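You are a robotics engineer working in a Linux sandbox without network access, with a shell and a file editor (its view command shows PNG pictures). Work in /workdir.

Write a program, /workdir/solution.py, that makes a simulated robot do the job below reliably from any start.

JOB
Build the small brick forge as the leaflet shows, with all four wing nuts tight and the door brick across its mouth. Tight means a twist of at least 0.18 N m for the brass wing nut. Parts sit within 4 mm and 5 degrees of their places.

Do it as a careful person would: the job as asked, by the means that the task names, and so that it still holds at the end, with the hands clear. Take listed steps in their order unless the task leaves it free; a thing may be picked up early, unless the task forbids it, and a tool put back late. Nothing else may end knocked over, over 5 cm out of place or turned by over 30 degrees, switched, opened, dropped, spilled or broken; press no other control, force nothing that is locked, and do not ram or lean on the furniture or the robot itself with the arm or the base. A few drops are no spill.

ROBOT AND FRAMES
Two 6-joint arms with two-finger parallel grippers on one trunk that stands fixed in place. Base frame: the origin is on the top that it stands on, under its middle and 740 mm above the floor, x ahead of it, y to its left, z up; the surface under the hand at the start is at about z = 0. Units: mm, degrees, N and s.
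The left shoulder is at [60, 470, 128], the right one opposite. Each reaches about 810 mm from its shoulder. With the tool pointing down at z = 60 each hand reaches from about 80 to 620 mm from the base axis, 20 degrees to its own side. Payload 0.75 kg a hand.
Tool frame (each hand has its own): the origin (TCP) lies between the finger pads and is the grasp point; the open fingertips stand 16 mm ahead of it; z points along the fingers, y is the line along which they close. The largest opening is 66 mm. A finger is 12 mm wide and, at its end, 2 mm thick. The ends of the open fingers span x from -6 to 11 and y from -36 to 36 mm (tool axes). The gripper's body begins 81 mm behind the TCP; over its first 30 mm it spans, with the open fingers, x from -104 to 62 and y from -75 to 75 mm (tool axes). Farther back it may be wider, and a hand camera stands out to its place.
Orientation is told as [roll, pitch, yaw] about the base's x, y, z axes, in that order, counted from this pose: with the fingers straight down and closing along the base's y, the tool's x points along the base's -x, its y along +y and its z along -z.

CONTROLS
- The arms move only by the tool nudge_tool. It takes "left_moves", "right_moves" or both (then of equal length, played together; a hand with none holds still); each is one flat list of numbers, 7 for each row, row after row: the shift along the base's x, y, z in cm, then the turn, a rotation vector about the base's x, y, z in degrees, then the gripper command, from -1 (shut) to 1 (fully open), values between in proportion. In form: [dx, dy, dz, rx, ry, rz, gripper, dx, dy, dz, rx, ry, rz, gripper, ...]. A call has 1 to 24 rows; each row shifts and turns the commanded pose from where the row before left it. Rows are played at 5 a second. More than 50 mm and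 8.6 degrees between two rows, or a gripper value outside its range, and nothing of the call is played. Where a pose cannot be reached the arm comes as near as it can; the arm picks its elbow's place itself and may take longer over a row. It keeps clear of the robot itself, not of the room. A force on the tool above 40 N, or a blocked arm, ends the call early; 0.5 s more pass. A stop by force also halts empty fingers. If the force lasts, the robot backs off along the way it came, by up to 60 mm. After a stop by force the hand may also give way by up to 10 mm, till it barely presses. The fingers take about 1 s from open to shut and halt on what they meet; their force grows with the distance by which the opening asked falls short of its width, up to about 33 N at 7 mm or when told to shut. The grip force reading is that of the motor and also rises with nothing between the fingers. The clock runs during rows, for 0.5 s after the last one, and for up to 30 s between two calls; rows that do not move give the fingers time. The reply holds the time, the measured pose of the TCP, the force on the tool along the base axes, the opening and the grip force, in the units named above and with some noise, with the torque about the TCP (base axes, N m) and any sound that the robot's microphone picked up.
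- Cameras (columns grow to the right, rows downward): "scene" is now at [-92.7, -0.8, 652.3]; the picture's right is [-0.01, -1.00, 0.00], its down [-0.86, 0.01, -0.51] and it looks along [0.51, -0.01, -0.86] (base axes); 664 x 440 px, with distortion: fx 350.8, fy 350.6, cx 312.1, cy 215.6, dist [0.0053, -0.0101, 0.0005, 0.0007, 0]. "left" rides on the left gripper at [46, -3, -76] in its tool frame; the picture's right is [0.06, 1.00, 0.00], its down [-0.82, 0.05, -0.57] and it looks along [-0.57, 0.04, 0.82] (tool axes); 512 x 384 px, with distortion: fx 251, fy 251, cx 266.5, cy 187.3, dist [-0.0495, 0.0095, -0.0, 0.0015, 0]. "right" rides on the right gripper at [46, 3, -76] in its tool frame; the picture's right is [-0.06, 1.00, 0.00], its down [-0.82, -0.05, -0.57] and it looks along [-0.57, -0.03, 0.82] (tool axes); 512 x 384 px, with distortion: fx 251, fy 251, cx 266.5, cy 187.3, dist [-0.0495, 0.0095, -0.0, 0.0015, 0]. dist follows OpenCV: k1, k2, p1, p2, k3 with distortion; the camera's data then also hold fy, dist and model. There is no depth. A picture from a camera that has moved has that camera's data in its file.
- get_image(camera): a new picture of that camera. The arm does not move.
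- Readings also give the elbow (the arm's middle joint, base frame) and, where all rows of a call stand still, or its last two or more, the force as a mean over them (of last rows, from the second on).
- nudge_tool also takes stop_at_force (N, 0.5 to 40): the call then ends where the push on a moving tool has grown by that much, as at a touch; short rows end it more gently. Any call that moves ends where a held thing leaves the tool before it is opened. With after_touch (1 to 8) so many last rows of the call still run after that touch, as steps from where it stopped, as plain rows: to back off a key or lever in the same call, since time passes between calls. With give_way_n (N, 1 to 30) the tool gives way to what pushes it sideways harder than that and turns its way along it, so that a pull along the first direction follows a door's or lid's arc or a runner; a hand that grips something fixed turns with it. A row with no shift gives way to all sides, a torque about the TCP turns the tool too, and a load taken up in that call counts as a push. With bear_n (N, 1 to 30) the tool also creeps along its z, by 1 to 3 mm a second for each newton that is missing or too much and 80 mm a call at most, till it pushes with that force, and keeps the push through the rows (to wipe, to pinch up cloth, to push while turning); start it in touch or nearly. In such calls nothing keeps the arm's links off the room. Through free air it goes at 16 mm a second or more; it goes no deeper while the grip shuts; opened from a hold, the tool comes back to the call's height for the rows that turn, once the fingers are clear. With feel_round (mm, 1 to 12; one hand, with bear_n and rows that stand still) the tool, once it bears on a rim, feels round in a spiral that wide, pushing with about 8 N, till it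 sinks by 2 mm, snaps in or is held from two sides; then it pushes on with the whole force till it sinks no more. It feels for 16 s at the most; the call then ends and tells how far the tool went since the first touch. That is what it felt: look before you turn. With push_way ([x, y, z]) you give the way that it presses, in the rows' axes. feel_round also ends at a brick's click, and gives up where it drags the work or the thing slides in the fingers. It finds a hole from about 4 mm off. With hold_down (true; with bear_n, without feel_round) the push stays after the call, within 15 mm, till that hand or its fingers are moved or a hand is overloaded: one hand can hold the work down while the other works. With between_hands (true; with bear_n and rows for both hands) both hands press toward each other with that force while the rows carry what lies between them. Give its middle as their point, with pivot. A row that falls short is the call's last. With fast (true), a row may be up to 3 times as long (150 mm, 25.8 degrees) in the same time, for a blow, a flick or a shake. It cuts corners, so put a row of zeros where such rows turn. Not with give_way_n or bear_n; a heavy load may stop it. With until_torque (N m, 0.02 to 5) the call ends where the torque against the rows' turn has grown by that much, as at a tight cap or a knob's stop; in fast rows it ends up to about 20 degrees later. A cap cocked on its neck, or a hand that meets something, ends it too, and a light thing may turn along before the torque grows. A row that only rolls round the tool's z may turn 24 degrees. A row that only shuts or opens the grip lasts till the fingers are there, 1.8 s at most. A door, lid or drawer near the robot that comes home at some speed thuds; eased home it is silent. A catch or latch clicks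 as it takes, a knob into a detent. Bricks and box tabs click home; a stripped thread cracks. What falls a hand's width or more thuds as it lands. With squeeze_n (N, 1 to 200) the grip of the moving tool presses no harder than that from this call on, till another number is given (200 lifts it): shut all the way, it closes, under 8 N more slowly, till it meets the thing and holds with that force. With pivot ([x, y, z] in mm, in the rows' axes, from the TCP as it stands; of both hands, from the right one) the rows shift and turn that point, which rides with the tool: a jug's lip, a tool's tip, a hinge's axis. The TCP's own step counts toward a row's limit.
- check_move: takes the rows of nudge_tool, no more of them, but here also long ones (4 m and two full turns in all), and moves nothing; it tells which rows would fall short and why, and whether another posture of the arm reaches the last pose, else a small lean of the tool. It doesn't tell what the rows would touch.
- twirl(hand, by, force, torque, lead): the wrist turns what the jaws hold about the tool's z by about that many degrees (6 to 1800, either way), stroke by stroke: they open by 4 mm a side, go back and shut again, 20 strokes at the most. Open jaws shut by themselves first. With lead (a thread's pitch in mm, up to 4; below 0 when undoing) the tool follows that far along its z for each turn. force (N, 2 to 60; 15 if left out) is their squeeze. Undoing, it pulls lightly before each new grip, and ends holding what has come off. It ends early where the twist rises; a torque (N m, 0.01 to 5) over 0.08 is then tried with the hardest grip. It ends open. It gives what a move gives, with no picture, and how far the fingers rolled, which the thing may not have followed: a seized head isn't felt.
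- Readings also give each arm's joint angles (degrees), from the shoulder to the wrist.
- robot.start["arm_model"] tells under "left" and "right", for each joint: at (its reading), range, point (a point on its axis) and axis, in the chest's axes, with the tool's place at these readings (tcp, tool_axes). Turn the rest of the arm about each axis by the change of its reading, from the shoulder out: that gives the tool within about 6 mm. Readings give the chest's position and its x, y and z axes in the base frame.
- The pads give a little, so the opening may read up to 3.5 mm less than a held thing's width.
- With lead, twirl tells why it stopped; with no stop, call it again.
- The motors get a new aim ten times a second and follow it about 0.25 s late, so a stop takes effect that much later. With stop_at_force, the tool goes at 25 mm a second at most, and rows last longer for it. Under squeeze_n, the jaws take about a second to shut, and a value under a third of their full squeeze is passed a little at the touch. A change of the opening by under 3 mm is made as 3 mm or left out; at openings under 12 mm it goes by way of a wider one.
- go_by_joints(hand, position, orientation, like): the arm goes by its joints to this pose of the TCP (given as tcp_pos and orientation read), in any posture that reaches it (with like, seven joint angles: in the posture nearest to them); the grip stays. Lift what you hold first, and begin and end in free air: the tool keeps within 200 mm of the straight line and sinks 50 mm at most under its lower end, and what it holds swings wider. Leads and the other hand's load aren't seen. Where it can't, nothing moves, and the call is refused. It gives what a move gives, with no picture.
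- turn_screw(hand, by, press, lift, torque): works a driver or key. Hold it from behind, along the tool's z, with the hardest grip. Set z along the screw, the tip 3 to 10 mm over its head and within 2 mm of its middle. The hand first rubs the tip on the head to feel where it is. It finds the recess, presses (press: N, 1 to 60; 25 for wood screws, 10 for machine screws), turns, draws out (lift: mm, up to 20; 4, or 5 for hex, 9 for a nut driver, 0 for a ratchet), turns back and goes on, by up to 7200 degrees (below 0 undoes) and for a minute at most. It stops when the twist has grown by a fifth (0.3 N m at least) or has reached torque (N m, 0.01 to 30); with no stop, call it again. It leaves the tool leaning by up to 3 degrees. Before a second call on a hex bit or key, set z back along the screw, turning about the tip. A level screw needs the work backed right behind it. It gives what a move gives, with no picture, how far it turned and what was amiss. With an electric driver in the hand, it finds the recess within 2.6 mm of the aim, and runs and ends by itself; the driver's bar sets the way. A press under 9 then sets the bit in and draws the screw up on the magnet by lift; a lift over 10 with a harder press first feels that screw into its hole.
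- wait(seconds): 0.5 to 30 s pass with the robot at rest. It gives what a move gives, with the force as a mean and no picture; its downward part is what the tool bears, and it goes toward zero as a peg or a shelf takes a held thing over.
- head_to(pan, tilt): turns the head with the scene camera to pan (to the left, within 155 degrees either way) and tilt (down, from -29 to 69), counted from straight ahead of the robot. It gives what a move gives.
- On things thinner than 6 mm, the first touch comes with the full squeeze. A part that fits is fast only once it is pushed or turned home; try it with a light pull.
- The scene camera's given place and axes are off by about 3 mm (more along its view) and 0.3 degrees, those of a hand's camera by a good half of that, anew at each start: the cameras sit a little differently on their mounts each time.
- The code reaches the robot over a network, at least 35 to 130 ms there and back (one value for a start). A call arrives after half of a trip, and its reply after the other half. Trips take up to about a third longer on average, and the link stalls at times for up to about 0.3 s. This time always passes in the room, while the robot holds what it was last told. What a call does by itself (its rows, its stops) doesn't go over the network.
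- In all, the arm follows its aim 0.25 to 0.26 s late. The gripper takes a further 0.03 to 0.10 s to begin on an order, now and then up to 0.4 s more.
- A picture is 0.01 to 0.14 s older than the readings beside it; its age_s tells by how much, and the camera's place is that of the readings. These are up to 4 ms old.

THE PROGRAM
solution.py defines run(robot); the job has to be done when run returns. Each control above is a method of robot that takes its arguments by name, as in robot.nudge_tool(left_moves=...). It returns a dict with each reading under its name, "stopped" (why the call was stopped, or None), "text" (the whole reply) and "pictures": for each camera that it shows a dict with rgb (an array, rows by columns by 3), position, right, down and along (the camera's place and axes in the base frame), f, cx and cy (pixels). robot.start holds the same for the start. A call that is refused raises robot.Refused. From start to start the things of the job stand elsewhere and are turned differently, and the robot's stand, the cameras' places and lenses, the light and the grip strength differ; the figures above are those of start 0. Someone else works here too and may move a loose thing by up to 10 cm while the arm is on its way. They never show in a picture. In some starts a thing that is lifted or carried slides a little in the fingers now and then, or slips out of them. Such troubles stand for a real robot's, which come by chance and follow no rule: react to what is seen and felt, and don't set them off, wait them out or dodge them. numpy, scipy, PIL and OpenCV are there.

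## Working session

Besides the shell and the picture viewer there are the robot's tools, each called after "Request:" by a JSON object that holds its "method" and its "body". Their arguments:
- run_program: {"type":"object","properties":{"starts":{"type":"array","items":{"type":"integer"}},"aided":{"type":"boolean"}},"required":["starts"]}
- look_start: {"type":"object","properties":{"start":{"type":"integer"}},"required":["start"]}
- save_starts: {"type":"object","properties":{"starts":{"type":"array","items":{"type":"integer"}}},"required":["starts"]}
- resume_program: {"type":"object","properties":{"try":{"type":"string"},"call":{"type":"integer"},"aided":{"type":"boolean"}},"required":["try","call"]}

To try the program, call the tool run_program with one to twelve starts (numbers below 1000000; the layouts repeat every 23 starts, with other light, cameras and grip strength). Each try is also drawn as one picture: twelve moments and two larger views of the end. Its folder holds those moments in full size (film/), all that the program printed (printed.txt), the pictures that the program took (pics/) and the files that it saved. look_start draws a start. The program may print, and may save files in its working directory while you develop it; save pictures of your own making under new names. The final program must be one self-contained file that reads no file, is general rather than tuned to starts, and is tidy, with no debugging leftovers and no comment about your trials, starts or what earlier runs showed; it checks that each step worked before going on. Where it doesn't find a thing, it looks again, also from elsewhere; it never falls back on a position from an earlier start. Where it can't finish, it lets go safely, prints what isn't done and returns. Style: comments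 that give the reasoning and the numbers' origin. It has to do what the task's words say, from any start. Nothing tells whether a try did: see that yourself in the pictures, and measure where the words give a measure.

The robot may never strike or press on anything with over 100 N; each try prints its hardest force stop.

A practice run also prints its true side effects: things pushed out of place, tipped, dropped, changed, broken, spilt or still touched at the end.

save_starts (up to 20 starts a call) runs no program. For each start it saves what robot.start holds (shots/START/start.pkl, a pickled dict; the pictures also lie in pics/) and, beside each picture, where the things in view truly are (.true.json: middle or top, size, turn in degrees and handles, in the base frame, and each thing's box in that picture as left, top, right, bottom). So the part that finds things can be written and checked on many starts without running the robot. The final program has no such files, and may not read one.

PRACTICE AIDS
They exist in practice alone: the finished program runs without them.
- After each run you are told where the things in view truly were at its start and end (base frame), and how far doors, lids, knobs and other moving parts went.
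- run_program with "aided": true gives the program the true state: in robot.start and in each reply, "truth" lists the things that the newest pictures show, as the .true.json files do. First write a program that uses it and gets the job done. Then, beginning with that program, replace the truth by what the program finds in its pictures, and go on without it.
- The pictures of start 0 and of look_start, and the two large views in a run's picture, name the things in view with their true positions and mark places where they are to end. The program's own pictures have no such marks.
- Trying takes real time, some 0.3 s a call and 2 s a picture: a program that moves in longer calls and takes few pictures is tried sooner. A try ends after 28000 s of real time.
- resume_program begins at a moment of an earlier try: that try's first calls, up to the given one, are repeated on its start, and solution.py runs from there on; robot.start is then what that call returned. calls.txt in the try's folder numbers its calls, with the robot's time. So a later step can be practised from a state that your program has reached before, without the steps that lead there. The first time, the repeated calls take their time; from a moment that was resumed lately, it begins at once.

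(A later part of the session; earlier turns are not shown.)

```bash
cd /workdir; cat src/50_world.py
```

```text
# ---------------------------------------------------------------------------
# What is where. One Kalman filter holds the poses of all things together with the errors of the
# cameras and arms, so every picture of a known thing also calibrates the arm that took it.
# ---------------------------------------------------------------------------

# The head's post, which leans back, and the feet of the two arms.
FIXTURES = Shape([cone(6, 0, (0, 20), (55, 55), 20), shifted(cone(5, 0, (10, 560), (30, 30)), turn(Y, -13), 20)]
                 + [s for y in (470, -470) for s in (cone(60, y, (0, 20), (112, 112), 20), cone(60, y, (20, 150), (80, 75), 20),
                                                     box((-160, 0), (y - 60, y + 60), (0, 90), 20))])
ARM_DRIFT, HEAD_DRIFT = spread(0.5, 0.1), spread(0.5, 0.05)
ON_TABLE = np.array([1, 1, 0.03, 0.03, 0.03, 1])  # a thing that lies on something is unsure only along it


def on_table(P):
    return (P[..., 0] > -60) & (P[..., 0] < 730) & (np.abs(P[..., 1]) < 690)


class Node:
    """A thing or a camera. Its pose is kept in the frame of what carries it: the table, the base or an arm."""

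    def __init__(self, kind=None, local=None, parent=None):
        self.kind, self.local, self.parent = kind, local, parent
        self.shape = kind and kind.shape
        self.at = None
        self.unsure = False  # has to be searched for before its edges can be followed
        self.doubts = 0  # pictures in a row that should have shown it and did not
        self.sketchy = False  # only its place is known, not how it lies
        self.built_in = False
        self.merit = 0.0  # how well it fitted when it was found

    @property
    def T(self):
        return self.local if self.parent is None else self.parent.T @ self.local

    def slopes(self, size):
        """How the pose, as a twist about the origin, changes with the world's state."""
        J = np.zeros((6, size)) if self.parent is None else self.parent.slopes(size)
        J[:, self.at] = lever(self.T[:3, 3], np.eye(3) if self.parent is None else self.parent.T[:3, :3])
        return J

    def correct(self, step):
        if self.local is not None:
            self.local = twisted(self.local, step)


class World:
    def __init__(self, robot):
        self.robot = robot
        self.random = np.random.default_rng(0)
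        self.arms = [Arm(robot, side) for side in ("left", "right")]
        self.head = Node(local=np.eye(4))
        self.eyes = {"scene": Node(local=np.eye(4), parent=self.head)}
        self.mounts, self.last_view = {}, {}
        for arm in self.arms:
            self.mounts[arm.side] = inv(arm.told) @ Picture(robot.start["pictures"][arm.side]).told
            self.eyes[arm.side] = Node(local=self.mounts[arm.side], parent=arm)
        self.things = [Node(kind) for kind in KINDS for _ in range(kind.count)]
        self.base = self.things[0]
        self.rack = []  # where straps were seen on their rack, which stays behind
        self.nodes = [*self.arms, self.head, *self.eyes.values(), *self.things]
        self.size = 0
        for node in self.nodes:
            node.at = slice(self.size, self.size + getattr(node, "ERRORS", 6))
            self.size = node.at.stop
        self.P = np.zeros((self.size, self.size))
        self.reset(self.eyes["scene"], spread((3, 3, 4), 0.3))
        for arm in self.arms:
            joints = np.diag(np.square([1.5, 0.8, 0.8, 3.0, 1.5, 2.5]))
            self.reset(arm, block_diag(joints, spread(3, (0.35, 0.35, 0)), ARM_DRIFT))
            self.reset(self.eyes[arm.side], spread((1.5, 1.5, 2.5), 0.18))

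    def reset(self, node, covariance):
        self.P[node.at], self.P[:, node.at] = 0, 0
        self.P[node.at, node.at] = covariance

    def set(self, thing, T, covariance, parent=None):
        """Starts a thing afresh at a pose, which is unsure by a covariance in its parent's axes."""
        thing.parent, thing.local = parent, T if parent is None else inv(parent.T) @ T
        thing.unsure, thing.sketchy, thing.doubts = True, False, 0
        self.reset(thing, covariance)

    def set_down(self, thing, T, mm, degrees, parent=None):
        self.set(thing, T, spread(mm, degrees) * ON_TABLE ** 2, parent)

    def lose(self, thing):
        thing.local, thing.parent, thing.built_in = None, None, False

    def known(self, kind=None):
        return [t for t in self.things if t.local is not None and kind in (None, t.kind)]

    def correct(self, step):
        for node in self.nodes:
            node.correct(step[node.at])

    def take(self, camera):
        """A new picture, with the robot masked out and the colours sorted."""
        picture = Picture(self.robot.get_image(camera=camera)["pictures"][camera])
        picture.eye = eye = self.eyes[camera]
        far, angle = gap(self.last_view.get(camera, np.eye(4)), picture.told)
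        self.last_view[camera] = picture.told
        if camera == "scene":
            self.head.local = picture.told
            self.reset(self.head, HEAD_DRIFT)
        else:
            # What the arm's model leaves unexplained holds for about a hand's length of travel.
            arm, kept = eye.parent, math.exp(-(far + 3 * angle) / 200)
            arm.set_told(picture.told @ inv(self.mounts[camera]))
            arm.drift = arm.drift * kept
            at = slice(arm.at.stop - 6, arm.at.stop)
            self.P[at] *= kept
            self.P[:, at] *= kept
            self.P[at, at] += (1 - kept ** 2) * ARM_DRIFT
        into = inv(eye.T)
        for arm in self.arms:
            if arm is eye.parent:
                for cloud in finger_outlines(arm.width):
                    picture.paint(picture.robot, move(inv(eye.local), cloud), 4)
                continue
            hull = 44 * unit(np.array(list(itertools.product((1, 0, -1), repeat=3))))
            bodies = [ball + hull for ball in arm.balls(arm.q)] + [move(arm.T, s.corners) for s in gripper(OPEN).solids]
            for corners in bodies:
                if move(into, corners)[:, 2].min() > 20:
                    picture.paint(picture.robot, move(into, corners), 3)
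        grid = np.mgrid[4:picture.width:12, 4:picture.height:12].reshape(2, -1).T.astype(float)
        table = self.on_plane(picture, grid, 0)
        bare = on_table(table) & picture.clear(grid)
        picture.sort_colours(grid[bare & (picture.pick(self.covered(picture), grid) == 0)])
        return picture

    def on_plane(self, picture, pixels, z):
        T = picture.eye.T
        rays = picture.rays(pixels) @ T[:3, :3].T
        return T[:3, 3] + rays * ((z - T[2, 3]) / np.minimum(rays[:, 2], -1e-3))[:, None]

    def covered(self, picture):
        """A mask of the pixels that known things account for."""
        mask, into = np.zeros_like(picture.robot), inv(picture.eye.T)
        for shape, T in [(FIXTURES, np.eye(4))] + [(t.shape, t.T) for t in self.known()]:
            for solid in shape.solids:
                Q = move(into @ T, solid.corners)
                if Q[:, 2].min() > 5:
                    picture.paint(mask, Q, 1)
        return mask

    def showing(self, picture, placed):
        """For each (shape, pose), the edge points that the picture should show, thinned to about 3 px apart."""
        camera, found = picture.eye.T, []
        for shape, T in placed:
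            rows = np.flatnonzero(shape.facing(move(inv(T), camera[:3, 3])))
            Q = move(inv(camera) @ T, shape.points[rows])
            pixels = picture.project(Q)
            good = picture.clear(pixels) & (Q[:, 2] > 20)
            _, firsts = np.unique(pixels[good] // 3 @ [1, 1000], return_index=True)
            found.append(rows[good][np.sort(firsts)])
        points = np.vstack([move(T, shape.points[rows]) for (shape, T), rows in zip(placed, found)])
        hidden = np.zeros(len(points), bool)
        sight = unit(points - camera[:3, 3])
        for shape, T in [(FIXTURES, np.eye(4))] + [(t.shape, t.T) for t in self.known()] + placed[:len(placed) == 1]:
            middle = move(T, shape.middle) - camera[:3, 3]
            near = np.flatnonzero((middle @ middle - (sight @ middle) ** 2 < shape.radius ** 2) & ~hidden)
            eye, local = move(inv(T), camera[:3, 3]), move(inv(T), points[near])
            for solid in shape.solids if len(near) else ():
                hidden[near] |= solid.hides(eye, local, 0.7)
        return [rows[~h] for rows, h in zip(found, np.split(hidden, np.cumsum([len(rows) for rows in found])))]

    def support(self, picture, shape, T, rows):
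        """The share of these edge points at which the picture has an edge."""
        pixels, normals, _ = picture.outline(shape, inv(picture.eye.T) @ T, rows)
        offsets, strengths = picture.find_edges(pixels, normals, 1.5)
        return float(((np.abs(offsets) < 1.1) & (strengths > 0.2)).mean())

    def score(self, picture, kind, poses, rows, blur):
        """How well a kind of thing fits the picture at each of many poses: by its edges, and a little by its colour."""
        poses = inv(picture.eye.T) @ poses
        pixels, normals, _ = picture.outline(kind.shape, poses, rows)
        eyes = -np.einsum("nji,nj->ni", poses[:, :3, :3], poses[:, :3, 3])
        shown = kind.shape.facing(eyes, rows) & picture.clear(pixels)
        edges = (picture.edge_support(pixels, normals, blur) * shown).sum(1) / (shown.sum(1) + 0.1 * len(rows))
        return edges + 0.4 * self.tint(picture, kind, poses)

    def tint(self, picture, kind, poses, alone=False):
        """The share of a thing's core that has its colour, for poses in the camera's frame.
        For a thing that lies alone, that colour counts against it where it runs on past the ends."""
        def share(points):
            pixels = picture.project(move_many(poses, points))
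            clear = picture.clear(pixels)
            return (picture.pick(picture.colours[kind.colour], pixels) * clear).sum(-1) / (clear.sum(-1) + 0.5)
        return share(kind.core) - (0.8 * share(kind.beyond) if alone else 0)

    def search(self, picture, placed, centre, covariance, pixels, count):
        """The twist about a centre, drawn from a covariance, that best lays some (kind, pose, rows) on the
        picture. Rounds of guesses close in on it while the edges are sharpened from a blur of so many pixels."""
        root = np.linalg.cholesky(covariance + 1e-12 * np.eye(6))
        total = sum(len(rows) for _, _, rows in placed)
        placed = [(kind, T, rows[::math.ceil(total / (70 + 20 * len(placed)))]) for kind, T, rows in placed]
        guesses = np.vstack([np.zeros(6), self.random.normal(size=(count, 6))])
        for blur in [b for b in (10, 6, 6, 3, 3) if b <= max(3, 0.7 * pixels)] + [1.5, 1.5]:
            moves = twisted_many(pose(centre), guesses @ root.T) @ pose(-centre)
            scores = sum(len(rows) * self.score(picture, kind, moves @ T, rows, blur) for kind, T, rows in placed)
            scores = scores / sum(len(rows) for _, _, rows in placed) - 0.003 * (guesses ** 2).sum(1)
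            best = guesses[np.argsort(-scores)[:max(8, count // 60)]]
            jitter = self.random.multivariate_normal(np.zeros(6), 0.4 * np.cov(best.T) + 1e-4 * np.eye(6), max(60, count // 4))
            guesses = np.vstack([best, best[self.random.integers(0, len(best), len(jitter))] + jitter])
        return root @ best[0]

    def fit(self, picture, things):
        """Corrects the state from the edges of these things. Returns the support of each that was in view."""
        eye = picture.eye
        rows = dict(zip(things, self.showing(picture, [(t.shape, t.T) for t in things]))) if things else {}
        things = sorted((t for t in things if len(rows[t]) >= 12), key=lambda t: -len(rows[t]))
        if not things:
            return {}
        total = np.zeros(self.size)
        # How unsure the best seen thing is against the camera tells whether a search has to come first.
        lead = things[0]
        centre = move(lead.T, lead.shape.points[rows[lead]].mean(0))
        J = lever(-centre) @ (lead.slopes(self.size) - eye.slopes(self.size))
        S = J @ self.P @ J.T + spread(0.01, 0.001)
        unsure = math.sqrt(np.trace(S[:3, :3]) + np.trace(S[3:, 3:]) * lead.shape.radius ** 2 / 3)
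        pixels = unsure * picture.f[0] / norm(centre - eye.T[:3, 3])
        if pixels > 2.5:
            placed = [(t.kind, t.T, rows[t]) for t in things[:8]]
            total = self.P @ J.T @ np.linalg.solve(S, self.search(picture, placed, centre, S, pixels, 2500 if pixels > 8 else 600))
            self.correct(total)
        supports = {}
        for reach in (4, 3, 2, None, 2, 1.5):
            if reach in (4, None):
                rows = dict(zip(things, self.showing(picture, [(t.shape, t.T) for t in things])))
                things = [t for t in things if len(rows[t]) >= 12]
            if reach is None:  # things that do not fit are not where they were thought to be
                supports = {t: self.support(picture, t.shape, t.T, rows[t]) for t in things}
                things = [t for t in things if supports[t] > 0.45]
            if not things:
                self.correct(-total)
                return supports
            if reach:
                H, g = self.weigh_edges(picture, things, rows, reach)
                gain = np.eye(self.size) + self.P @ H
                step = np.linalg.solve(gain, self.P @ g - total)
                self.correct(step)
                total = total + step
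        self.P = np.linalg.solve(gain, self.P)
        self.P = (self.P + self.P.T) / 2
        for thing in things:
            thing.unsure = False
        return supports

    def weigh_edges(self, picture, things, rows, reach):
        """The normal equations that the edges found within reach pixels give for the state."""
        camera, of_eye = picture.eye.T, picture.eye.slopes(self.size)
        H, g = np.zeros((self.size, self.size)), np.zeros(self.size)
        for thing in things:
            pixels, normals, Q = picture.outline(thing.shape, inv(camera) @ thing.T, rows[thing])
            offsets, strengths = picture.find_edges(pixels, normals, reach)
            weights = np.clip((strengths - 0.15) / 0.5, 0, 1) / (1 + (offsets / (0.25 * reach)) ** 2) ** 2 / 0.5 ** 2
            points = move(camera, Q)
            centre = points.mean(0)
            pull = np.einsum("ni,nij->nj", normals, picture.slopes(Q)) @ camera[:3, :3].T
            A = np.c_[pull, np.cross(points - centre, pull)]
            own = A.T @ (A * weights[:, None])
            # Shading shifts all edges of a thing alike, by about 0.25 px, however many there are.
            shift = 0.25 * Q[:, 2].mean() / picture.f[0]
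            damp = np.linalg.inv(np.eye(6) + own @ spread(shift, shift / thing.shape.radius / DEG))
            J = lever(-centre) @ (thing.slopes(self.size) - of_eye)
            H += J.T @ damp @ own @ J
            g += J.T @ damp @ A.T @ (weights * offsets)
        return H, g

    def look(self, camera):
        """Takes a picture and learns from all known things in it. The picture keeps their supports."""
        picture = self.take(camera)
        here = picture.eye.T[:3, 3]
        # The edges of a thing under 14 px in radius blur into one another; paper and wood are not measured exactly.
        things = [t for t in self.known() if t.kind not in (LEAFLET, HOLDER) and not t.sketchy
                  and t.shape.radius * picture.f[0] / norm(t.T[:3, 3] - here) > 14]
        unsure = [t for t in things if t.unsure]
        picture.supports = self.fit(picture, [t for t in things if not t.unsure])
        for thing in sorted(unsure, key=lambda t: -t.shape.radius):
            picture.supports.update(self.fit(picture, [thing]))
        for thing, support in picture.supports.items():
            thing.doubts = 0 if support > 0.45 else thing.doubts + 1
        return picture

    def candidates(self, picture, kind, rest, free, near, radius):
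        """Places where a thing of this kind may lie in this way, each with its merit."""
        v, u = np.nonzero((picture.colours[kind.colour] > 0.6) & free)
        if len(u) < 4:
            return []
        middle = move(rest, kind.core.mean(0))
        spots = self.on_plane(picture, np.c_[u, v][self.random.integers(0, len(u), min(30000, 30 * len(u)))], middle[2])
        spots = spots[(norm(spots[:, :2] - near[:2], axis=1) < radius) & on_table(spots)][:10000]
        twists = np.c_[spots - middle, np.zeros((len(spots), 2)), self.random.uniform(-math.pi, math.pi, len(spots))]
        if not len(spots):
            return []
        if kind is LEAFLET:  # it faces the robot
            twists[:, 5] /= 12
        twists[:, :2] += self.random.normal(size=(len(spots), 2)) * (0.3 * kind.shape.radius if kind is NUT else 1)
        poses = twisted_many(pose(middle), twists) @ pose(-middle) @ rest
        into = inv(picture.eye.T)
        poses = poses[np.argsort(-self.tint(picture, kind, into @ poses, True))[:2500]]
        rows = np.arange(len(kind.shape.points))
        rows = np.sort(self.random.permutation(rows)[:110])
        size = kind.shape.radius * picture.f[0] / np.median(norm(spots - picture.eye.T[:3, 3], axis=1))
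        poses = poses[np.argsort(-self.score(picture, kind, poses, rows, 6 if size > 60 else 3))]
        found = []
        while len(poses) and len(found) < 2 * kind.count + 3:
            T, centre = poses[0], move(poses[0], kind.shape.middle)
            apart = np.abs(move(poses[0], kind.shape.corners[:6]) - move_many(poses, kind.shape.corners[:6])).max((1, 2))
            poses = poses[(apart > 0.5 * kind.shape.radius) & ((kind is BASE) | (kind is NUT) | (norm(poses[:, :3, 3] - T[:3, 3], axis=1) > 20))]
            wide = spread(2 + 0.06 * kind.shape.radius, 12 if kind is NUT else 5) * np.array([1, 1, 0, 0, 0, 1])
            twist = self.search(picture, [(kind, T, np.arange(len(kind.shape.points)))], centre, wide, 0.12 * size, 240)
            T = twisted(pose(centre), twist) @ pose(-centre) @ T
            found.append((self.merit(picture, kind, T, free), kind, T))
        return found

    def merit(self, picture, kind, T, free):
        """About 0.9 for a thing that is there and in full view, and under 0.5 for a chance fit."""
        rows = self.showing(picture, [(kind.shape, T)])[0]
        seen = inv(picture.eye.T) @ T
        bare = picture.pick(free, picture.project(move(seen, kind.core))).mean()
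        if len(rows) < 12 or bare < 0.45 or not on_table(T[:3, 3]):
            return 0.0
        pixels, normals, _ = picture.outline(kind.shape, seen, rows)
        edges = (self.support(picture, kind.shape, T, rows) + (picture.edge_support(pixels, normals, 1.5) > 0.25).mean()) / 2
        return edges + 0.4 * (self.tint(picture, kind, seen, True) - 1) + 0.3 * (bare - 1)

    def detect(self, picture, kinds, near=(300, 0), radius=800, usual=True, least=0.6):
        """Looks for the missing things of these kinds within a radius of a place, and returns those found."""
        free = (self.covered(picture) | picture.robot) == 0
        options = [option for kind in kinds if len(self.known(kind)) < kind.count
                   for rest in kind.rests[:1 if usual else None]
                   for option in self.candidates(picture, kind, rest, free, np.array(near), radius)]
        found = []
        for merit, kind, T in sorted(options, key=lambda option: -option[0]):
            missing = [t for t in self.things if t.kind is kind and t.local is None]
            taken = any(t.shape.distance(move(inv(t.T) @ T, kind.core)).min() < -0.5 for t in self.known())
            if merit > least and missing and not taken:
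                missing[0].merit = merit
                self.set_down(missing[0], T, 3, 4)
                found.append(missing[0])
                if kind is STRAP and T[2, 3] > 10:
                    self.rack = self.rack[-1:] + [T]
        for thing in found:
            if thing.kind not in (LEAFLET, HOLDER):
                self.fit(picture, [thing])
        return found

    def spot_nuts(self, picture):
        """From afar a wing nut is just a speck of brass; how it lies is left to a closer look."""
        brass = (picture.colours["brass"] > 0.7) & ((self.covered(picture) | picture.robot) == 0)
        _, labels = cv2.connectedComponents(cv2.dilate(brass.astype(np.uint8), np.ones((3, 3))))
        specks = [np.argwhere((labels == i) & brass)[:, ::-1] for i in range(1, labels.max() + 1)]
        for pixels in sorted(specks, key=lambda s: -len(s)):
            spot = self.on_plane(picture, pixels.mean(0, keepdims=True), 6)[0]
            area = len(pixels) * (norm(spot - picture.eye.T[:3, 3]) / picture.f[0]) ** 2  # 150 to 400 mm2 for a whole nut
            missing = [t for t in self.things if t.kind is NUT and t.local is None]
            if (missing and 50 < area < 1200 and on_table(spot)
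                    and all(norm(t.T[:2, 3] - spot[:2]) > 25 for t in self.known(NUT))):
                self.set_down(missing[0], flat(*spot[:2], 0, 0), 5, 5)
                missing[0].sketchy = True
```

```bash
cd /workdir; cat src/60_plan.py; cat dev/t_plan.py dev/base.py dev/viz.py
```

```text
# ---------------------------------------------------------------------------
# Planning: grips, chains of pick and place, and paths that keep clear of everything known.
# ---------------------------------------------------------------------------

DOWN = turn(X, 180)  # a tool that points down, its camera towards +x
RACK = Shape([box((-48, 48), (-30, 30), (-14.5, -2.5), 12)])  # about a strap that lies on it
HOVER = 50.0  # how far over its grip a hand stops to look
NUT_RIGHTED = pose((0, 0, 2.2)) @ turn(X, 12)  # let go from here, a nut drops onto its boss

# tool: its pose in the part's frame; width: what the fingers close on; spread: what they must clear on the way.
Grip = collections.namedtuple("Grip", "tool width spread cost")
# tool: the pose of the hand; opening: of the fingers there; drop: how far the part is let go over its place.
Stop = collections.namedtuple("Stop", "arm grip tool opening drop cost")
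# A place in the forge or on the table. gate: the height over it from which the part has to be lined up.
Goal = collections.namedtuple("Goal", "T gate final")


def raised(T, height):
    return pose(Z * height) @ T


def grip_at(point, heading, lean, depth):
    """A tool over a point, which lies depth mm ahead of the TCP. It leans about the line of closing,
    towards its camera if lean is positive."""
    return pose(point) @ turn(Z, heading) @ turn(Y, lean) @ DOWN @ pose((0, 0, -depth))


def is_lying(kind, T):
    return abs(T[2, 2]) < 0.7 if kind is not NUT else T[2, 2] < 0.7


def grips(kind, lying):
    """The ways to hold a part. Upright costs least; a lean brings the wrist nearer to the shoulder."""
    found = []
    if kind is NUT and lying:
        # By the wing tips, 3.7 mm over the table, with the corner of the fingertips down on the table.
        tips = move(NUT_LYING, (0, 0, 12))
        for heading, leans in ((90, (0, 12, -12, -25, -38, -42)), (-90, (0, -25, 25, 46, 50))):
            for lean in leans:
                T = grip_at(tips, heading, lean, 13.5) @ pose((-2.5 * math.sin(lean * DEG), 0, 0))
                T = raised(T, 0.3 - move(T, [(6, 0, 16), (-6, 0, 16)])[:, 2].min())
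                found.append(Grip(inv(NUT_LYING) @ T, 32.4, 32.4, abs(lean) / 40 + (heading < 0) * 0.5))
    elif kind is NUT:
        found = [Grip(grip_at((0, 0, 12), heading, lean, 6.5), 32.4, 32.4, abs(lean) / 8)
                 for heading in (90, -90) for lean in (0, -8, 8, -16, 16, -24, 24)]
    elif kind is BURNER:  # by the tube between collar and bell, with the camera above so that it sees the foot
        found = [Grip(grip_at((0, 0, 79), heading, lean, 4), 21, 38, (lean + 60) ** 2 / 100)
                 for heading in range(0, 360, 15) for lean in (-60, -52, -68)]
    elif kind is DOOR:  # by the knob
        found = [Grip(grip_at((0, 0, 67), heading, lean, 5), 18.8, 18.8, abs(lean) / 25 + (lean > 0) * 0.5 + (heading % 180 != 90) * 0.3)
                 for heading in range(0, 360, 30) for lean in (0, -20, 20, -35, 35, -50)]
    else:
        length, width, height = kind.shape.high - kind.shape.low
        # A part with holes is held off its middle, so that the camera looks straight down the nearer hole.
        aside = {WALL: 14, ROOF: 20, STRAP: 18}.get(kind, 0)
        # The fingertips end this far under the top: as low as the neighbours in the forge allow.
        sunk = {WALL: (24, 18), SHORT: (22, 17), SOCKET: (19,), STRAP: (5,)}.get(kind, (24,))
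        depth = 14.5 if kind is STRAP else 8
        for heading, lean, tips in itertools.product((0, 180), (0, -8, 8, -16, 16, -25, 25, -35, 35, -45), sunk):
            T = turn(Z, heading) @ grip_at((aside, 0, height / 2 - tips + 16 - depth), 0, lean, depth)
            if kind is STRAP:
                T = raised(T, height / 2 - tips - move(T, [(6, 0, 16), (-6, 0, 16)])[:, 2].min())
            found.append(Grip(T, width, width, abs(lean) / (8 if kind is STRAP else 20) + (lean > 0) * 0.3 + (sunk[0] - tips) / 4))
    return sorted(found, key=lambda grip: grip.cost)


def forge_goal(kind, T):
    """The goal for a part whose place is T, with what stands in its way: rods, neighbours or the lip."""
    foot = T[2, 3] + kind.shape.low[2]
    top = {SHORT: foot + 32, SOCKET: 134, BURNER: 158, DOOR: 46}.get(kind, ROD_TOP)
    return Goal(T, top - foot, True)


class Planner:
    def __init__(self, world):
        self.world = world

    def obstacles(self, *but):
        found = [(t.shape, t.T) for t in self.world.known() if t not in but and t.parent not in self.world.arms]
        return found + [(RACK, T) for T in self.world.rack if not any(t.kind is STRAP for t in but)] + [(FIXTURES, np.eye(4))]

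    def room(self, arm, q, opening, obstacles, enough, load=None, table=True):
        """The least distance of the hand, the forearm and a load (shape, pose in the hand) from the obstacles."""
        T = arm.tool_at(q)
        hand = gripper(round(opening))
        bodies = [(hand, T)] + ([(load[0], T @ load[1])] if load else [])
        room = enough
        for shape, at in bodies:
            heights = move(at, shape.corners)[:, 2]
            room = min(room, heights.min() if table else heights[:32].min() - 6)
            for other in obstacles:
                room = min(room, clearance(shape, at, *other, enough))
        balls = arm.balls(q)[3:]
        room = min(room, balls[:, 2].min() - 45)
        for shape, at in obstacles:
            if norm(balls - move(at, shape.middle), axis=1).min() < shape.radius + 45 + enough:
                room = min(room, shape.distance(move(inv(at), balls)).min() - 45)
        return room

    def within(self, arm, T):
        """A quick test of whether the wrist can be near this pose at all."""
        return norm(T[:3, 3] - HAND * T[:3, 2] - arm.shoulder) < 612

    def strain(self, *postures):
        """A cost for working near the end of a joint's range, where there is little room to correct."""
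        return max(np.clip(1 - np.minimum(q - LOW, HIGH - q) / [10, 8, 22, 20, 14, 15], 0, 1).sum() for q in postures) * 2

    def take_hold(self, arm, kind, T, grip, obstacles):
        """The stop at which an arm can take a part at T with this grip, or None."""
        tool = T @ grip.tool
        postures = self.within(arm, raised(tool, 20)) and [arm.reach(raised(tool, h)) for h in (0, HOVER - 15)]
        if not postures or any(q is None for q in postures):
            return None
        for penalty, extra in ((0, 20), (0.3, 12), (1.0, 7)):
            opening = min(OPEN, grip.spread + extra)
            if self.room(arm, postures[0], opening, obstacles, 8, table=False) > (5 if extra > 7 else 1.5):
                middle = arm.reach(raised(tool, 17))
                if min(self.room(arm, q, opening, obstacles, 8) for q in (middle, postures[1])) > 3:
                    return Stop(arm, grip, tool, opening, 0, grip.cost + penalty + self.strain(*postures))
        return None

    def set_in(self, arm, kind, goal, grip, obstacles):
        """The stop at which an arm with this grip can let go of a part at a goal, or None."""
        tool = goal.T @ grip.tool
        entry = self.entry(kind, goal, tool)
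        postures = self.within(arm, entry) and [arm.reach(tool), arm.reach(entry)]
        if not postures or any(q is None for q in postures):
            return None
        opening = min(OPEN, grip.spread + 9)
        # In the lowest course the hand would meet the rods, so it lets go a little early.
        for drop in (0, 3, 5, 7, 9, 11, 13) if goal.final and kind in (WALL, SHORT) else (0,):
            q = arm.reach(raised(tool, drop))
            if q is not None and self.room(arm, q, opening, obstacles, 8, table=False) > (2.4 if goal.final else 6):
                way = [arm.angles_for(raised(tool, h)) for h in np.linspace(drop, entry[2, 3] - tool[2, 3], 4)[1:]]
                if min(self.room(arm, q, opening, obstacles, 8) for q in way) > 2.4:
                    cost = drop / (5 if kind is SHORT else 10) + self.strain(*postures)
                    return Stop(arm, grip, tool, opening, drop, cost)
        return None

    def entry(self, kind, goal, tool):
        """Where the way in begins: over everything that the part has to pass."""
        if kind is DOOR and goal.final:
            return pose(-18 * self.world.base.T[:3, 0]) @ raised(tool, 30)
        over = {SHORT: ROD_TOP + 28 - goal.T[2, 3], SOCKET: 70}.get(kind, 0) if goal.final else 0
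        return raised(tool, max(over, goal.gate + (14 if kind is NUT else 20)))

    def turned(self, kind, goal):
        """The goal in each turn of the part that comes to the same."""
        if not goal.final:
            return [goal]
        angles = range(0, 360, 15) if kind in (NUT, BURNER) else (0, 180)
        return [goal._replace(T=goal.T @ turn(Z, angle)) for angle in angles]

    def picks(self, kind, T, obstacles, choices):
        stops = (self.take_hold(arm, kind, T, grip, obstacles) for arm, grip in choices)
        return sorted(filter(None, stops), key=lambda stop: stop.cost)

    def route(self, thing, goal):
        """The first pick and place of the cheapest way to bring a part to its goal: (cost, pick, goal, place)."""
        kind, arms = thing.kind, self.world.arms
        obstacles = self.obstacles(thing)
        lying = is_lying(kind, thing.T)
        now = self.picks(kind, thing.T, obstacles, itertools.product(arms, grips(kind, lying)))
        if not now:
            return None
        # A round part is the same in every turn, so one turn of the goal and all its grips will do.
        ends = [goal] if kind is BURNER else self.turned(kind, goal)
        last = {}
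        for arm, (number, grip) in itertools.product(arms, enumerate(grips(kind, False))):
            if kind is NUT and last and grip.cost > 1 + min(stop.grip.cost for stop, _ in last.values()):
                continue
            stops = [(stop, end) for end in ends for stop in [self.set_in(arm, kind, end, grip, obstacles)] if stop]
            if stops:
                last[arm, number] = min(stops, key=lambda pair: pair[0].cost)
        if not last:
            return None
        best = None
        for pick in now[:12] if not lying else ():
            for end in self.turned(kind, goal):
                place = self.set_in(pick.arm, kind, end, pick.grip, obstacles)
                if place and (best is None or pick.cost + place.cost < best[0]):
                    best = pick.cost + place.cost, pick, end, place
        onward = [(stop.arm, stop.grip, stop.cost) for stop, _ in last.values()]
        if best and best[0] < 3 + min(grip.cost + cost for _, grip, cost in onward):
            return best
        if kind is NUT and lying:
            return self.right_nut(thing, now, onward, obstacles)
        if kind is BURNER:
            onward = [(arm, grip, 0) for arm in {arm for arm, _, _ in onward} for grip in grips(kind, False)[:24]]
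        rest = NUT_STANDING if kind is NUT else kind.rests[-1 if kind is STRAP else 0]
        relay = self.by_way_of_table(kind, thing.T, now, rest, rest, onward, obstacles)
        return min(filter(None, (best, relay)), key=lambda way: way[0], default=None)

    def right_nut(self, nut, now, onward, obstacles):
        """A nut taken with the hand leaning over its wings and let go with the opposite lean stands up.
        Where there is no room for that, it is first laid down somewhere else."""
        def leaning(grip):
            return (NUT_RIGHTED @ grip.tool)[2, 2] < -0.45
        ready = [pick for pick in now if leaning(pick.grip)]
        anyhow = [(arm, grip, 2) for arm in self.world.arms for grip in grips(NUT, False)[:2]]
        way = ready and self.by_way_of_table(NUT, nut.T, ready, NUT_RIGHTED, NUT_STANDING, onward + anyhow, obstacles)
        if way:
            return way
        later = [(arm, grip, 3) for arm in {pick.arm for pick in now} for grip in grips(NUT, True) if leaning(grip)]
        return self.by_way_of_table(NUT, nut.T, now, raised(NUT_LYING, 1), NUT_LYING, later, obstacles)

    def spots(self):
        """Poses on the table in random order."""
        for _ in range(6000):
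            x, y, yaw = self.world.random.uniform((70, -420, -180), (560, 420, 180))
            if self.world.random.random() < 0.6:  # both arms reach only the strip along the middle
                y /= 2
            yield flat(x, y, 0, yaw)

    def by_way_of_table(self, kind, T, picks, let_go, rest, onward, obstacles):
        """A spot on the table where one of these picks can put the part, for one of the onward grips to take it."""
        onward = sorted(onward, key=lambda choice: choice[1].cost + choice[2])
        best, tested = None, 0
        for spot in self.spots():
            there, goal = spot @ rest, Goal(spot @ let_go, 8, False)
            givers = [pick for pick in picks if self.within(pick.arm, raised(goal.T @ pick.grip.tool, 45))]
            takers = givers and [choice for choice in onward if self.within(choice[0], raised(there @ choice[1].tool, 50))]
            if not takers:
                continue
            cost = 2 + norm(spot[:2, 3] - T[:2, 3]) / 500
            if best and cost + givers[0].cost + takers[0][1].cost + takers[0][2] > best[0] - 0.1:
                continue
            room = min(clearance(kind.shape, there, *other, 40) for other in obstacles)
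            if room < (22 if kind is NUT else 10):
                continue
            cost += (40 - room) / 30
            give = next(((pick, stop) for pick in givers[:8]
                         for stop in [self.set_in(pick.arm, kind, goal, pick.grip, obstacles)] if stop), None)
            take = give and next((stop.cost + more for arm, grip, more in takers[:10]
                                  for stop in [self.take_hold(arm, kind, there, grip, obstacles)] if stop), None)
            if take is not None and (best is None or cost + give[0].cost + give[1].cost + take < best[0]):
                best = cost + give[0].cost + give[1].cost + take, give[0], goal, give[1]
            tested += 1
            if tested > (60 if best else 400):
                break
        return best

    def path(self, arm, goal, opening):
        """Joint angles that lead from where the arm is to a goal, 22 mm clear of everything but at the two ends."""
        obstacles = self.obstacles()
        for other in self.world.arms:
            if other is not arm:
                obstacles.append((gripper(OPEN), other.T))
        load = arm.load and (arm.load.shape, arm.load.local)
        ends = [(arm.tool_at(q)[:3, 3], min(22, self.room(arm, q, opening, obstacles, 22, load)) - 1.5) for q in (arm.q, goal)]

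        def free(a, b):
            count = math.ceil((np.abs(b - a) * DEG * [550, 550, 400, 220, 220, 120]).sum() / 22) + 1
            for s in sorted(np.linspace(0, 1, count), key=lambda s: abs(s - 0.5) * 7 % 1):
                q = a + s * (b - a)
                here = arm.tool_at(q)[:3, 3]
                need = min([22] + [room + 0.25 * max(0, norm(here - end) - 25) for end, room in ends])
                if self.room(arm, q, opening, obstacles, 22, load) < need - 0.01:
                    return False
            return True

        def over(q, height):
            """Straight up from q; where the arm is too short for that, it draws in as it rises."""
            T = arm.tool_at(q)
            inward = unit((arm.shoulder - T[:3, 3]) * [1, 1, 0])
            tries = (arm.reach(pose(inward * pull) @ raised(T, height)) for pull in (0, 15, 30, 50, 80, 120))
            return next((up for up in tries if up is not None), q)

        if free(arm.q, goal):
            return [goal]
        starts, finishes = [[arm.q]], [[goal]]
        for height in (30, 60, 95, 135, 180):
            for ways in (starts, finishes):
                up = over(ways[0][0], height)
                if free(ways[-1][-1], up):
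                    ways.append(ways[-1] + [up])
            for a, b in itertools.product(starts[-2:], finishes[-2:]):
                if free(a[-1], b[-1]):
                    return a[1:] + b[::-1]
        for _ in range(150):
            a, b = (ways[self.world.random.integers(len(ways))] for ways in (starts, finishes))
            via = a[-1] + (b[-1] - a[-1]) * self.world.random.random() + self.world.random.normal(size=6) * [15, 12, 15, 10, 10, 30]
            via = np.clip(via - [0, 12, 0, 0, 0, 0], LOW, HIGH)
            if free(a[-1], via) and free(via, b[-1]):
                return a[1:] + [via] + b[::-1]
        raise Trouble(f"no clear path for the {arm.side} arm")
from base import *
exec(open('viz.py').read())
import time
class R:
    def __init__(s,st): s.start=st
def lean(T): return round(180-tilt_of(T))
for n in map(int,sys.argv[1:]):
    w=World(R(start(n)));P=Planner(w);t0=time.time()
    for t in truth(n):
        k=NAMES[t['name']];th=[x for x in w.things if x.kind is k and x.local is None][0];w.set(th,true_pose(t),spread(1,1))
        if k is STRAP: w.rack.append(th.T)
    for a in w.arms:
        s=1 if a.side=='left' else -1;a.q=a.reach(grip_at((230,s*540,260),180+25*s,0,0))
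    out=[]
    for kind,place in STEPS:
        goal=forge_goal(kind,w.base.T@place);txt=kind.name[:5]+':'
        c=[t for t in w.known(kind) if not t.built_in]
        if not c:
            t=[x for x in w.things if x.kind is kind and x.local is None][0];w.set(t,flat(300,-330,0,50)@kind.rests[0],spread(1,1));c=[t]
        th=min(c,key=lambda t:norm(t.T[:2,3]-goal.T[:2,3]))
        for _ in range(4):
            r=P.route(th,goal)
            if not r: txt+='FAIL';break
            cost,pick,g,pl=r;txt+=f'{pick.arm.side[0].upper()}{lean(pick.tool)}'+(f'd{pl.drop}' if pl.drop else '')+(f'({cost:.0f})' if cost>3 else '')
            w.set(th,g.T if g.final or kind is not NUT else flat(*g.T[:2,3],0,yaw_of(g.T))@(NUT_LYING if is_lying(NUT,g.T) else NUT_STANDING),spread(1,1))
            if g.final: break
        w.set(th,goal.T,spread(1,1));th.built_in=True;out.append(txt)
    print(n,round(time.time()-t0),' '.join(out),flush=True)
import glob,sys
for f in sorted(glob.glob('/workdir/src/*.py')):
    exec(compile(open(f).read(),f,'exec'),globals())
import pickle,json
from tools import montage,start,truth
np.set_printoptions(precision=2,suppress=True,linewidth=170)
def overlay(world,p,k=1.5,gamma=0.7):
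    im=cv2.resize((255*(p.rgb/255.)**gamma).astype(np.uint8),None,fx=k,fy=k,interpolation=cv2.INTER_CUBIC)
    cs,_=cv2.findContours(cv2.resize(p.robot,None,fx=k,fy=k,interpolation=cv2.INTER_NEAREST),cv2.RETR_LIST,cv2.CHAIN_APPROX_SIMPLE);cv2.drawContours(im,cs,-1,(0,160,255),1)
    th=world.known()
    for t,rows in zip(th,world.showing(p,[(t.shape,t.T) for t in th]) if th else []):
        if not len(rows): continue
        uv,n,_=p.outline(t.shape,inv(p.eye.T)@t.T,rows);o,st=p.find_edges(uv,n,1.5)
        for u,g in zip(uv,(np.abs(o)<1.1)&(st>.2)): cv2.circle(im,tuple(np.round(((u+.5)*k-.5)*16).astype(int)),14,(0,255,0) if g else (255,0,0),-1,cv2.LINE_AA,4)
    return im
NAMES={'forge base':BASE,'wall brick':WALL,'roof brick':ROOF,'short brick':SHORT,'clamp strap':STRAP,'door brick':DOOR,'burner brick':SOCKET,'gas burner':BURNER,'brass wing nut':NUT}
def true_pose(t):
    k=NAMES[t['name']];c=t['centre'];y=t['yaw']
    if k is BASE: return flat(c[0],c[1],0,y+90)@pose((22,0,0))
    if k is NUT: return flat(c[0],c[1],0,y)@pose((0,1.3,0))@NUT_LYING
    return flat(c[0],c[1],0,y+90*(k is WALL))@k.rests[0]
```

```bash
cd /workdir; cat dev/tools.py dev/xlib.py dev/t_detect.py; cat solution.py | head -80; ls runs start0 start0/pics shots; cat start0/pics/000_scene.true.json 2>/dev/null | head -60
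```

```text
import json,pickle,cv2,numpy as np
from scipy.spatial.transform import Rotation as Rot
np.set_printoptions(precision=2,suppress=True,linewidth=170)
class Cam:
    def __init__(s,d):
        s.p=np.array(d['position'],float)
        R=np.array([d['right'],d['down'],d['along']],float).T
        u,_,v=np.linalg.svd(R); s.R=u@v
        s.K=np.array([[d['f'],0,d['cx']],[0,d['fy'],d['cy']],[0,0,1.]]); s.dist=np.array(d['dist'],float)
        s.rgb=d.get('rgb')
    def proj(s,P):
        P=np.atleast_2d(np.array(P,float)); Q=(P-s.p)@s.R
        return cv2.projectPoints(Q,np.zeros(3),np.zeros(3),s.K,s.dist)[0][:,0]
    def ray(s,uv):
        uv=np.atleast_2d(np.array(uv,float))
        n=cv2.undistortPoints(uv[:,None],s.K,s.dist)[:,0]
        return np.c_[n,np.ones(len(n))]@s.R.T
    def onz(s,uv,z):
        r=s.ray(uv); return s.p+r*((z-s.p[2])/r[:,2])[:,None]
def load(path):
    d=json.load(open(path+'.json')); d['rgb']=cv2.imread(path+'.png')[:,:,::-1].copy(); return Cam(d)
def start(n): return pickle.load(open(f'/workdir/shots/{n}/start.pkl','rb'))
def truth(n):
    seen={}
    for c in ['scene','left','right']:
        for t in json.load(open(f'/workdir/shots/{n}/pics/000_{c}.true.json'))['things']: seen[(t['name'],tuple(t['centre']))]=t
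    return list(seen.values())
def montage(ims,cols,path,scale=1):
    ims=[cv2.resize(i,None,fx=scale,fy=scale,interpolation=cv2.INTER_CUBIC) if scale!=1 else i for i in ims]
    H=max(i.shape[0] for i in ims);W=max(i.shape[1] for i in ims)
    rows=(len(ims)+cols-1)//cols
    out=np.zeros((rows*H,cols*W,3),np.uint8)
    for k,i in enumerate(ims): out[k//cols*H:k//cols*H+i.shape[0],k%cols*W:k%cols*W+i.shape[1]]=i
    cv2.imwrite(path,out[:,:,::-1])
import numpy as np, pickle, time
from scipy.spatial.transform import Rotation as Rot
np.set_printoptions(precision=2,suppress=True,linewidth=170)
R0=np.diag([-1.,1,-1])
def rpy(*o): return Rot.from_euler('xyz',o,degrees=True).as_matrix()@R0
def tool(yaw,pitch=0,roll=0):
    return Rot.from_euler('z',yaw,degrees=True).as_matrix()@rpy(roll,pitch,0)
class X:
    def __init__(s,robot):
        s.robot=robot; s.r=robot.start; s.log=[('start',{},robot.start)]; s.g={'left':1,'right':1}
    def call(s,name,**k):
        t=time.time()
        r=getattr(s.robot,name)(**k); s.log.append((name,k,r))
        if 'left_tcp_pos' in r: s.r=r
        extra=[l for l in r['text'].split('\n') if not l.startswith(('left_','right_','chest','head pan','time_s')) and 'allow a turn' not in l]
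        if (extra and extra!=["taken"]) or r["stopped"]: s.say('   ',len(s.log)-1,name,r['stopped'],extra)
        return r
    def pose(s,h): return np.array(s.r[h+'_tcp_pos']),rpy(*s.r[h+'_orientation'])
    def go(s,h,p,R,g=None,step=35,**k):
        if g is not None: s.g[h]=g
        p0,Ra=s.pose(h)
        d=np.array(p,float)-p0; w=Rot.from_matrix(R@Ra.T).as_rotvec(degrees=True)
        n=int(max(np.linalg.norm(d)/step,np.linalg.norm(w)/8))+1
        row=[float(x) for x in [*(d/n/10),*(w/n),s.g[h]]]
        while n>22:
            s.call('nudge_tool',**{h+'_moves':row*22},**k); n-=22
        r=s.call('nudge_tool',**{h+'_moves':row*n+[0,0,0,0,0,0,s.g[h]]*2},**k)
        s.say(len(s.log)-1,h,np.array(p),'->',r[h+'_tcp_pos'],r[h+'_orientation'],'F',r[h+'_contact_force'],'w',r[h+'_width'],r[h+'_joint angles'])
        return r
    def pic(s,c): return s.call('get_image',camera=c)
    def save(s):
        pickle.dump(s.log,open('log.pkl','wb'))
    def say(s,*a):
        with open('notes.txt','a') as f: print(*a,file=f)
from base import *
exec(open('viz.py').read())
import time
class R:
    def __init__(s,st): s.start=st
    def get_image(s,camera): return {'pictures':s.pics}
ims=[]
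for n in map(int,sys.argv[1:]):
    r=R(start(n));r.pics=r.start['pictures'];w=World(r);t0=time.time()
    p=w.take('scene');w.detect(p,[BASE,LEAFLET])
    for _ in range(2): w.detect(p,[k for k in KINDS if k is not NUT])
    w.spot_nuts(p);dt=time.time()-t0
    tr=[(NAMES[t['name']],true_pose(t)) for t in truth(n)];out=[]
    for t in w.known():
        if t.kind in(LEAFLET,HOLDER,NUT): continue
        d=min([norm(T[:2,3]-t.T[:2,3]) for k,T in tr if k is t.kind]+[999])
        if d>12 or (t.kind is BASE and gap(t.T,tr[[k for k,_ in tr].index(BASE)][1])[1]>3): out.append(('WRONG',t.kind.name,t.T[:2,3].round().tolist(),round(t.merit,2)))
    print(n,round(dt,1),'missing',[(k.name,k.count-len(w.known(k))) for k in KINDS if len(w.known(k))<k.count],out,'min',[(t.kind.name[:6],round(float(t.merit),2)) for t in w.known() if getattr(t,'merit',1)<0.7])
    ims.append(overlay(w,p,1))
montage(ims[:9],3,'../tmp/a.png')
import numpy as np, pickle, time
from scipy.spatial.transform import Rotation as Rot
np.set_printoptions(precision=2,suppress=True,linewidth=170)
R0=np.diag([-1.,1,-1])
def rpy(*o): return Rot.from_euler('xyz',o,degrees=True).as_matrix()@R0
def tool(yaw,pitch=0,roll=0):
    return Rot.from_euler('z',yaw,degrees=True).as_matrix()@rpy(roll,pitch,0)
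class X:
    def __init__(s,robot):
        s.robot=robot; s.r=robot.start; s.log=[('start',{},robot.start)]; s.g={'left':1,'right':1}
    def call(s,name,**k):
        t=time.time()
        r=getattr(s.robot,name)(**k); s.log.append((name,k,r))
        if 'left_tcp_pos' in r: s.r=r
        extra=[l for l in r['text'].split('\n') if not l.startswith(('left_','right_','chest','head pan','time_s')) and 'allow a turn' not in l]
        if (extra and extra!=["taken"]) or r["stopped"]: s.say('   ',len(s.log)-1,name,r['stopped'],extra)
        return r
    def pose(s,h): return np.array(s.r[h+'_tcp_pos']),rpy(*s.r[h+'_orientation'])
    def go(s,h,p,R,g=None,step=35,**k):
        if g is not None: s.g[h]=g
        p0,Ra=s.pose(h)
        d=np.array(p,float)-p0; w=Rot.from_matrix(R@Ra.T).as_rotvec(degrees=True)
        n=int(max(np.linalg.norm(d)/step,np.linalg.norm(w)/8))+1
        row=[float(x) for x in [*(d/n/10),*(w/n),s.g[h]]]
        while n>22:
            s.call('nudge_tool',**{h+'_moves':row*22},**k); n-=22
        r=s.call('nudge_tool',**{h+'_moves':row*n+[0,0,0,0,0,0,s.g[h]]*2},**k)
        s.say(len(s.log)-1,h,np.array(p),'->',r[h+'_tcp_pos'],r[h+'_orientation'],'F',r[h+'_contact_force'],'w',r[h+'_width'],r[h+'_joint angles'])
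        return r
    def pic(s,c): return s.call('get_image',camera=c)
    def save(s):
        pickle.dump(s.log,open('log.pkl','wb'))
    def say(s,*a):
        with open('notes.txt','a') as f: print(*a,file=f)
IDX=[0,1,3,4,5,6]
class Kin:
    def __init__(s,m,chest):
        s.q0=np.array(m['at'])[IDX]; s.pt=np.array(m['point'])[IDX]+chest; s.ax=np.array(m['axis'])[IDX]
        s.ax/=np.linalg.norm(s.ax,axis=1)[:,None]
        s.p0=np.array(m['tcp'])+chest; s.Rt=np.array(m['tool_axes']).T
    def fk(s,q,full=False):
        R=np.eye(3);t=np.zeros(3);P=[];A=[]
        for i in range(6):
            P.append(R@s.pt[i]+t);A.append(R@s.ax[i])
            Ri=Rot.from_rotvec(s.ax[i]*np.radians(q[i]-s.q0[i])).as_matrix()
            t=t+R@(s.pt[i]-Ri@s.pt[i]);R=R@Ri
        p=R@s.p0+t
        if full:
            P=np.array(P);A=np.array(A)
            return p,R@s.Rt,np.vstack([np.cross(A,p-P).T,A.T]),P,A
        return p,R@s.Rt
    def ik(s,p,R,q):
        q=np.array(q,float)
        for _ in range(30):
            p1,R1,J,_,_=s.fk(q,True)
            e=np.r_[p-p1,Rot.from_matrix(R@R1.T).as_rotvec()]
            q+=np.degrees(np.linalg.solve(J,e))
            if np.abs(e).max()<1e-6:break
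        return q
def run(robot):
    x=X(robot); s=robot.start; rng=np.random.default_rng(1)
    try:
        x.go('left',[250,450,280],tool(0)); x.go('right',[250,-450,280],tool(0))
        for pan,tilt in ((0,55),(25,55),(-25,55)):
            x.call('head_to',pan=pan,tilt=tilt); x.pic('scene')
        for h,sg in(('right',-1),('left',1)):
            K=Kin(s['arm_model'][h],np.array(s['chest position']))
            def meas():
                p,R=x.pose(h); return K.ik(p,R,np.array(x.r[h+'_joint angles'])[IDX])
            def goq(q1):
                q0=meas(); n=int(max(np.abs(q1-q0).max()/5,1))+1; rows=[]
                for i in range(n):
                    p0,Ra=K.fk(q0+(q1-q0)*i/n);p1,Rb=K.fk(q0+(q1-q0)*(i+1)/n)
                    rows.append([*((p1-p0)/10),*Rot.from_matrix(Rb@Ra.T).as_rotvec(degrees=True),1])
                rows+=[[0,0,0,0,0,0,1]]
                for i in range(0,len(rows),24): x.call('nudge_tool',**{h+'_moves':[float(v) for r in rows[i:i+24] for v in r]})
            x.go(h,[250,sg*200,230],tool(0,15))
            for g in (0.2,-0.5,-1,1):
                x.call('nudge_tool',**{h+'_moves':[0,0,0,0,0,0,g]*2}); x.pic(h); x.say(g,x.r[h+'_width'])
            k=0
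runs:
002_start1
004_start0
005_start0
006_start0
006_start23
006_start46
006_start69
007_start23
007_start3
007_start6

shots:
0
1
10
11
12
13
14
15
16
17
18
19
2
20
21
22
23
24
25
3
4
5
6
7
8
9

start0:
pics

start0/pics:
000_left.json
000_left.png
000_right.json
000_right.png
000_scene.json
000_scene.png
```

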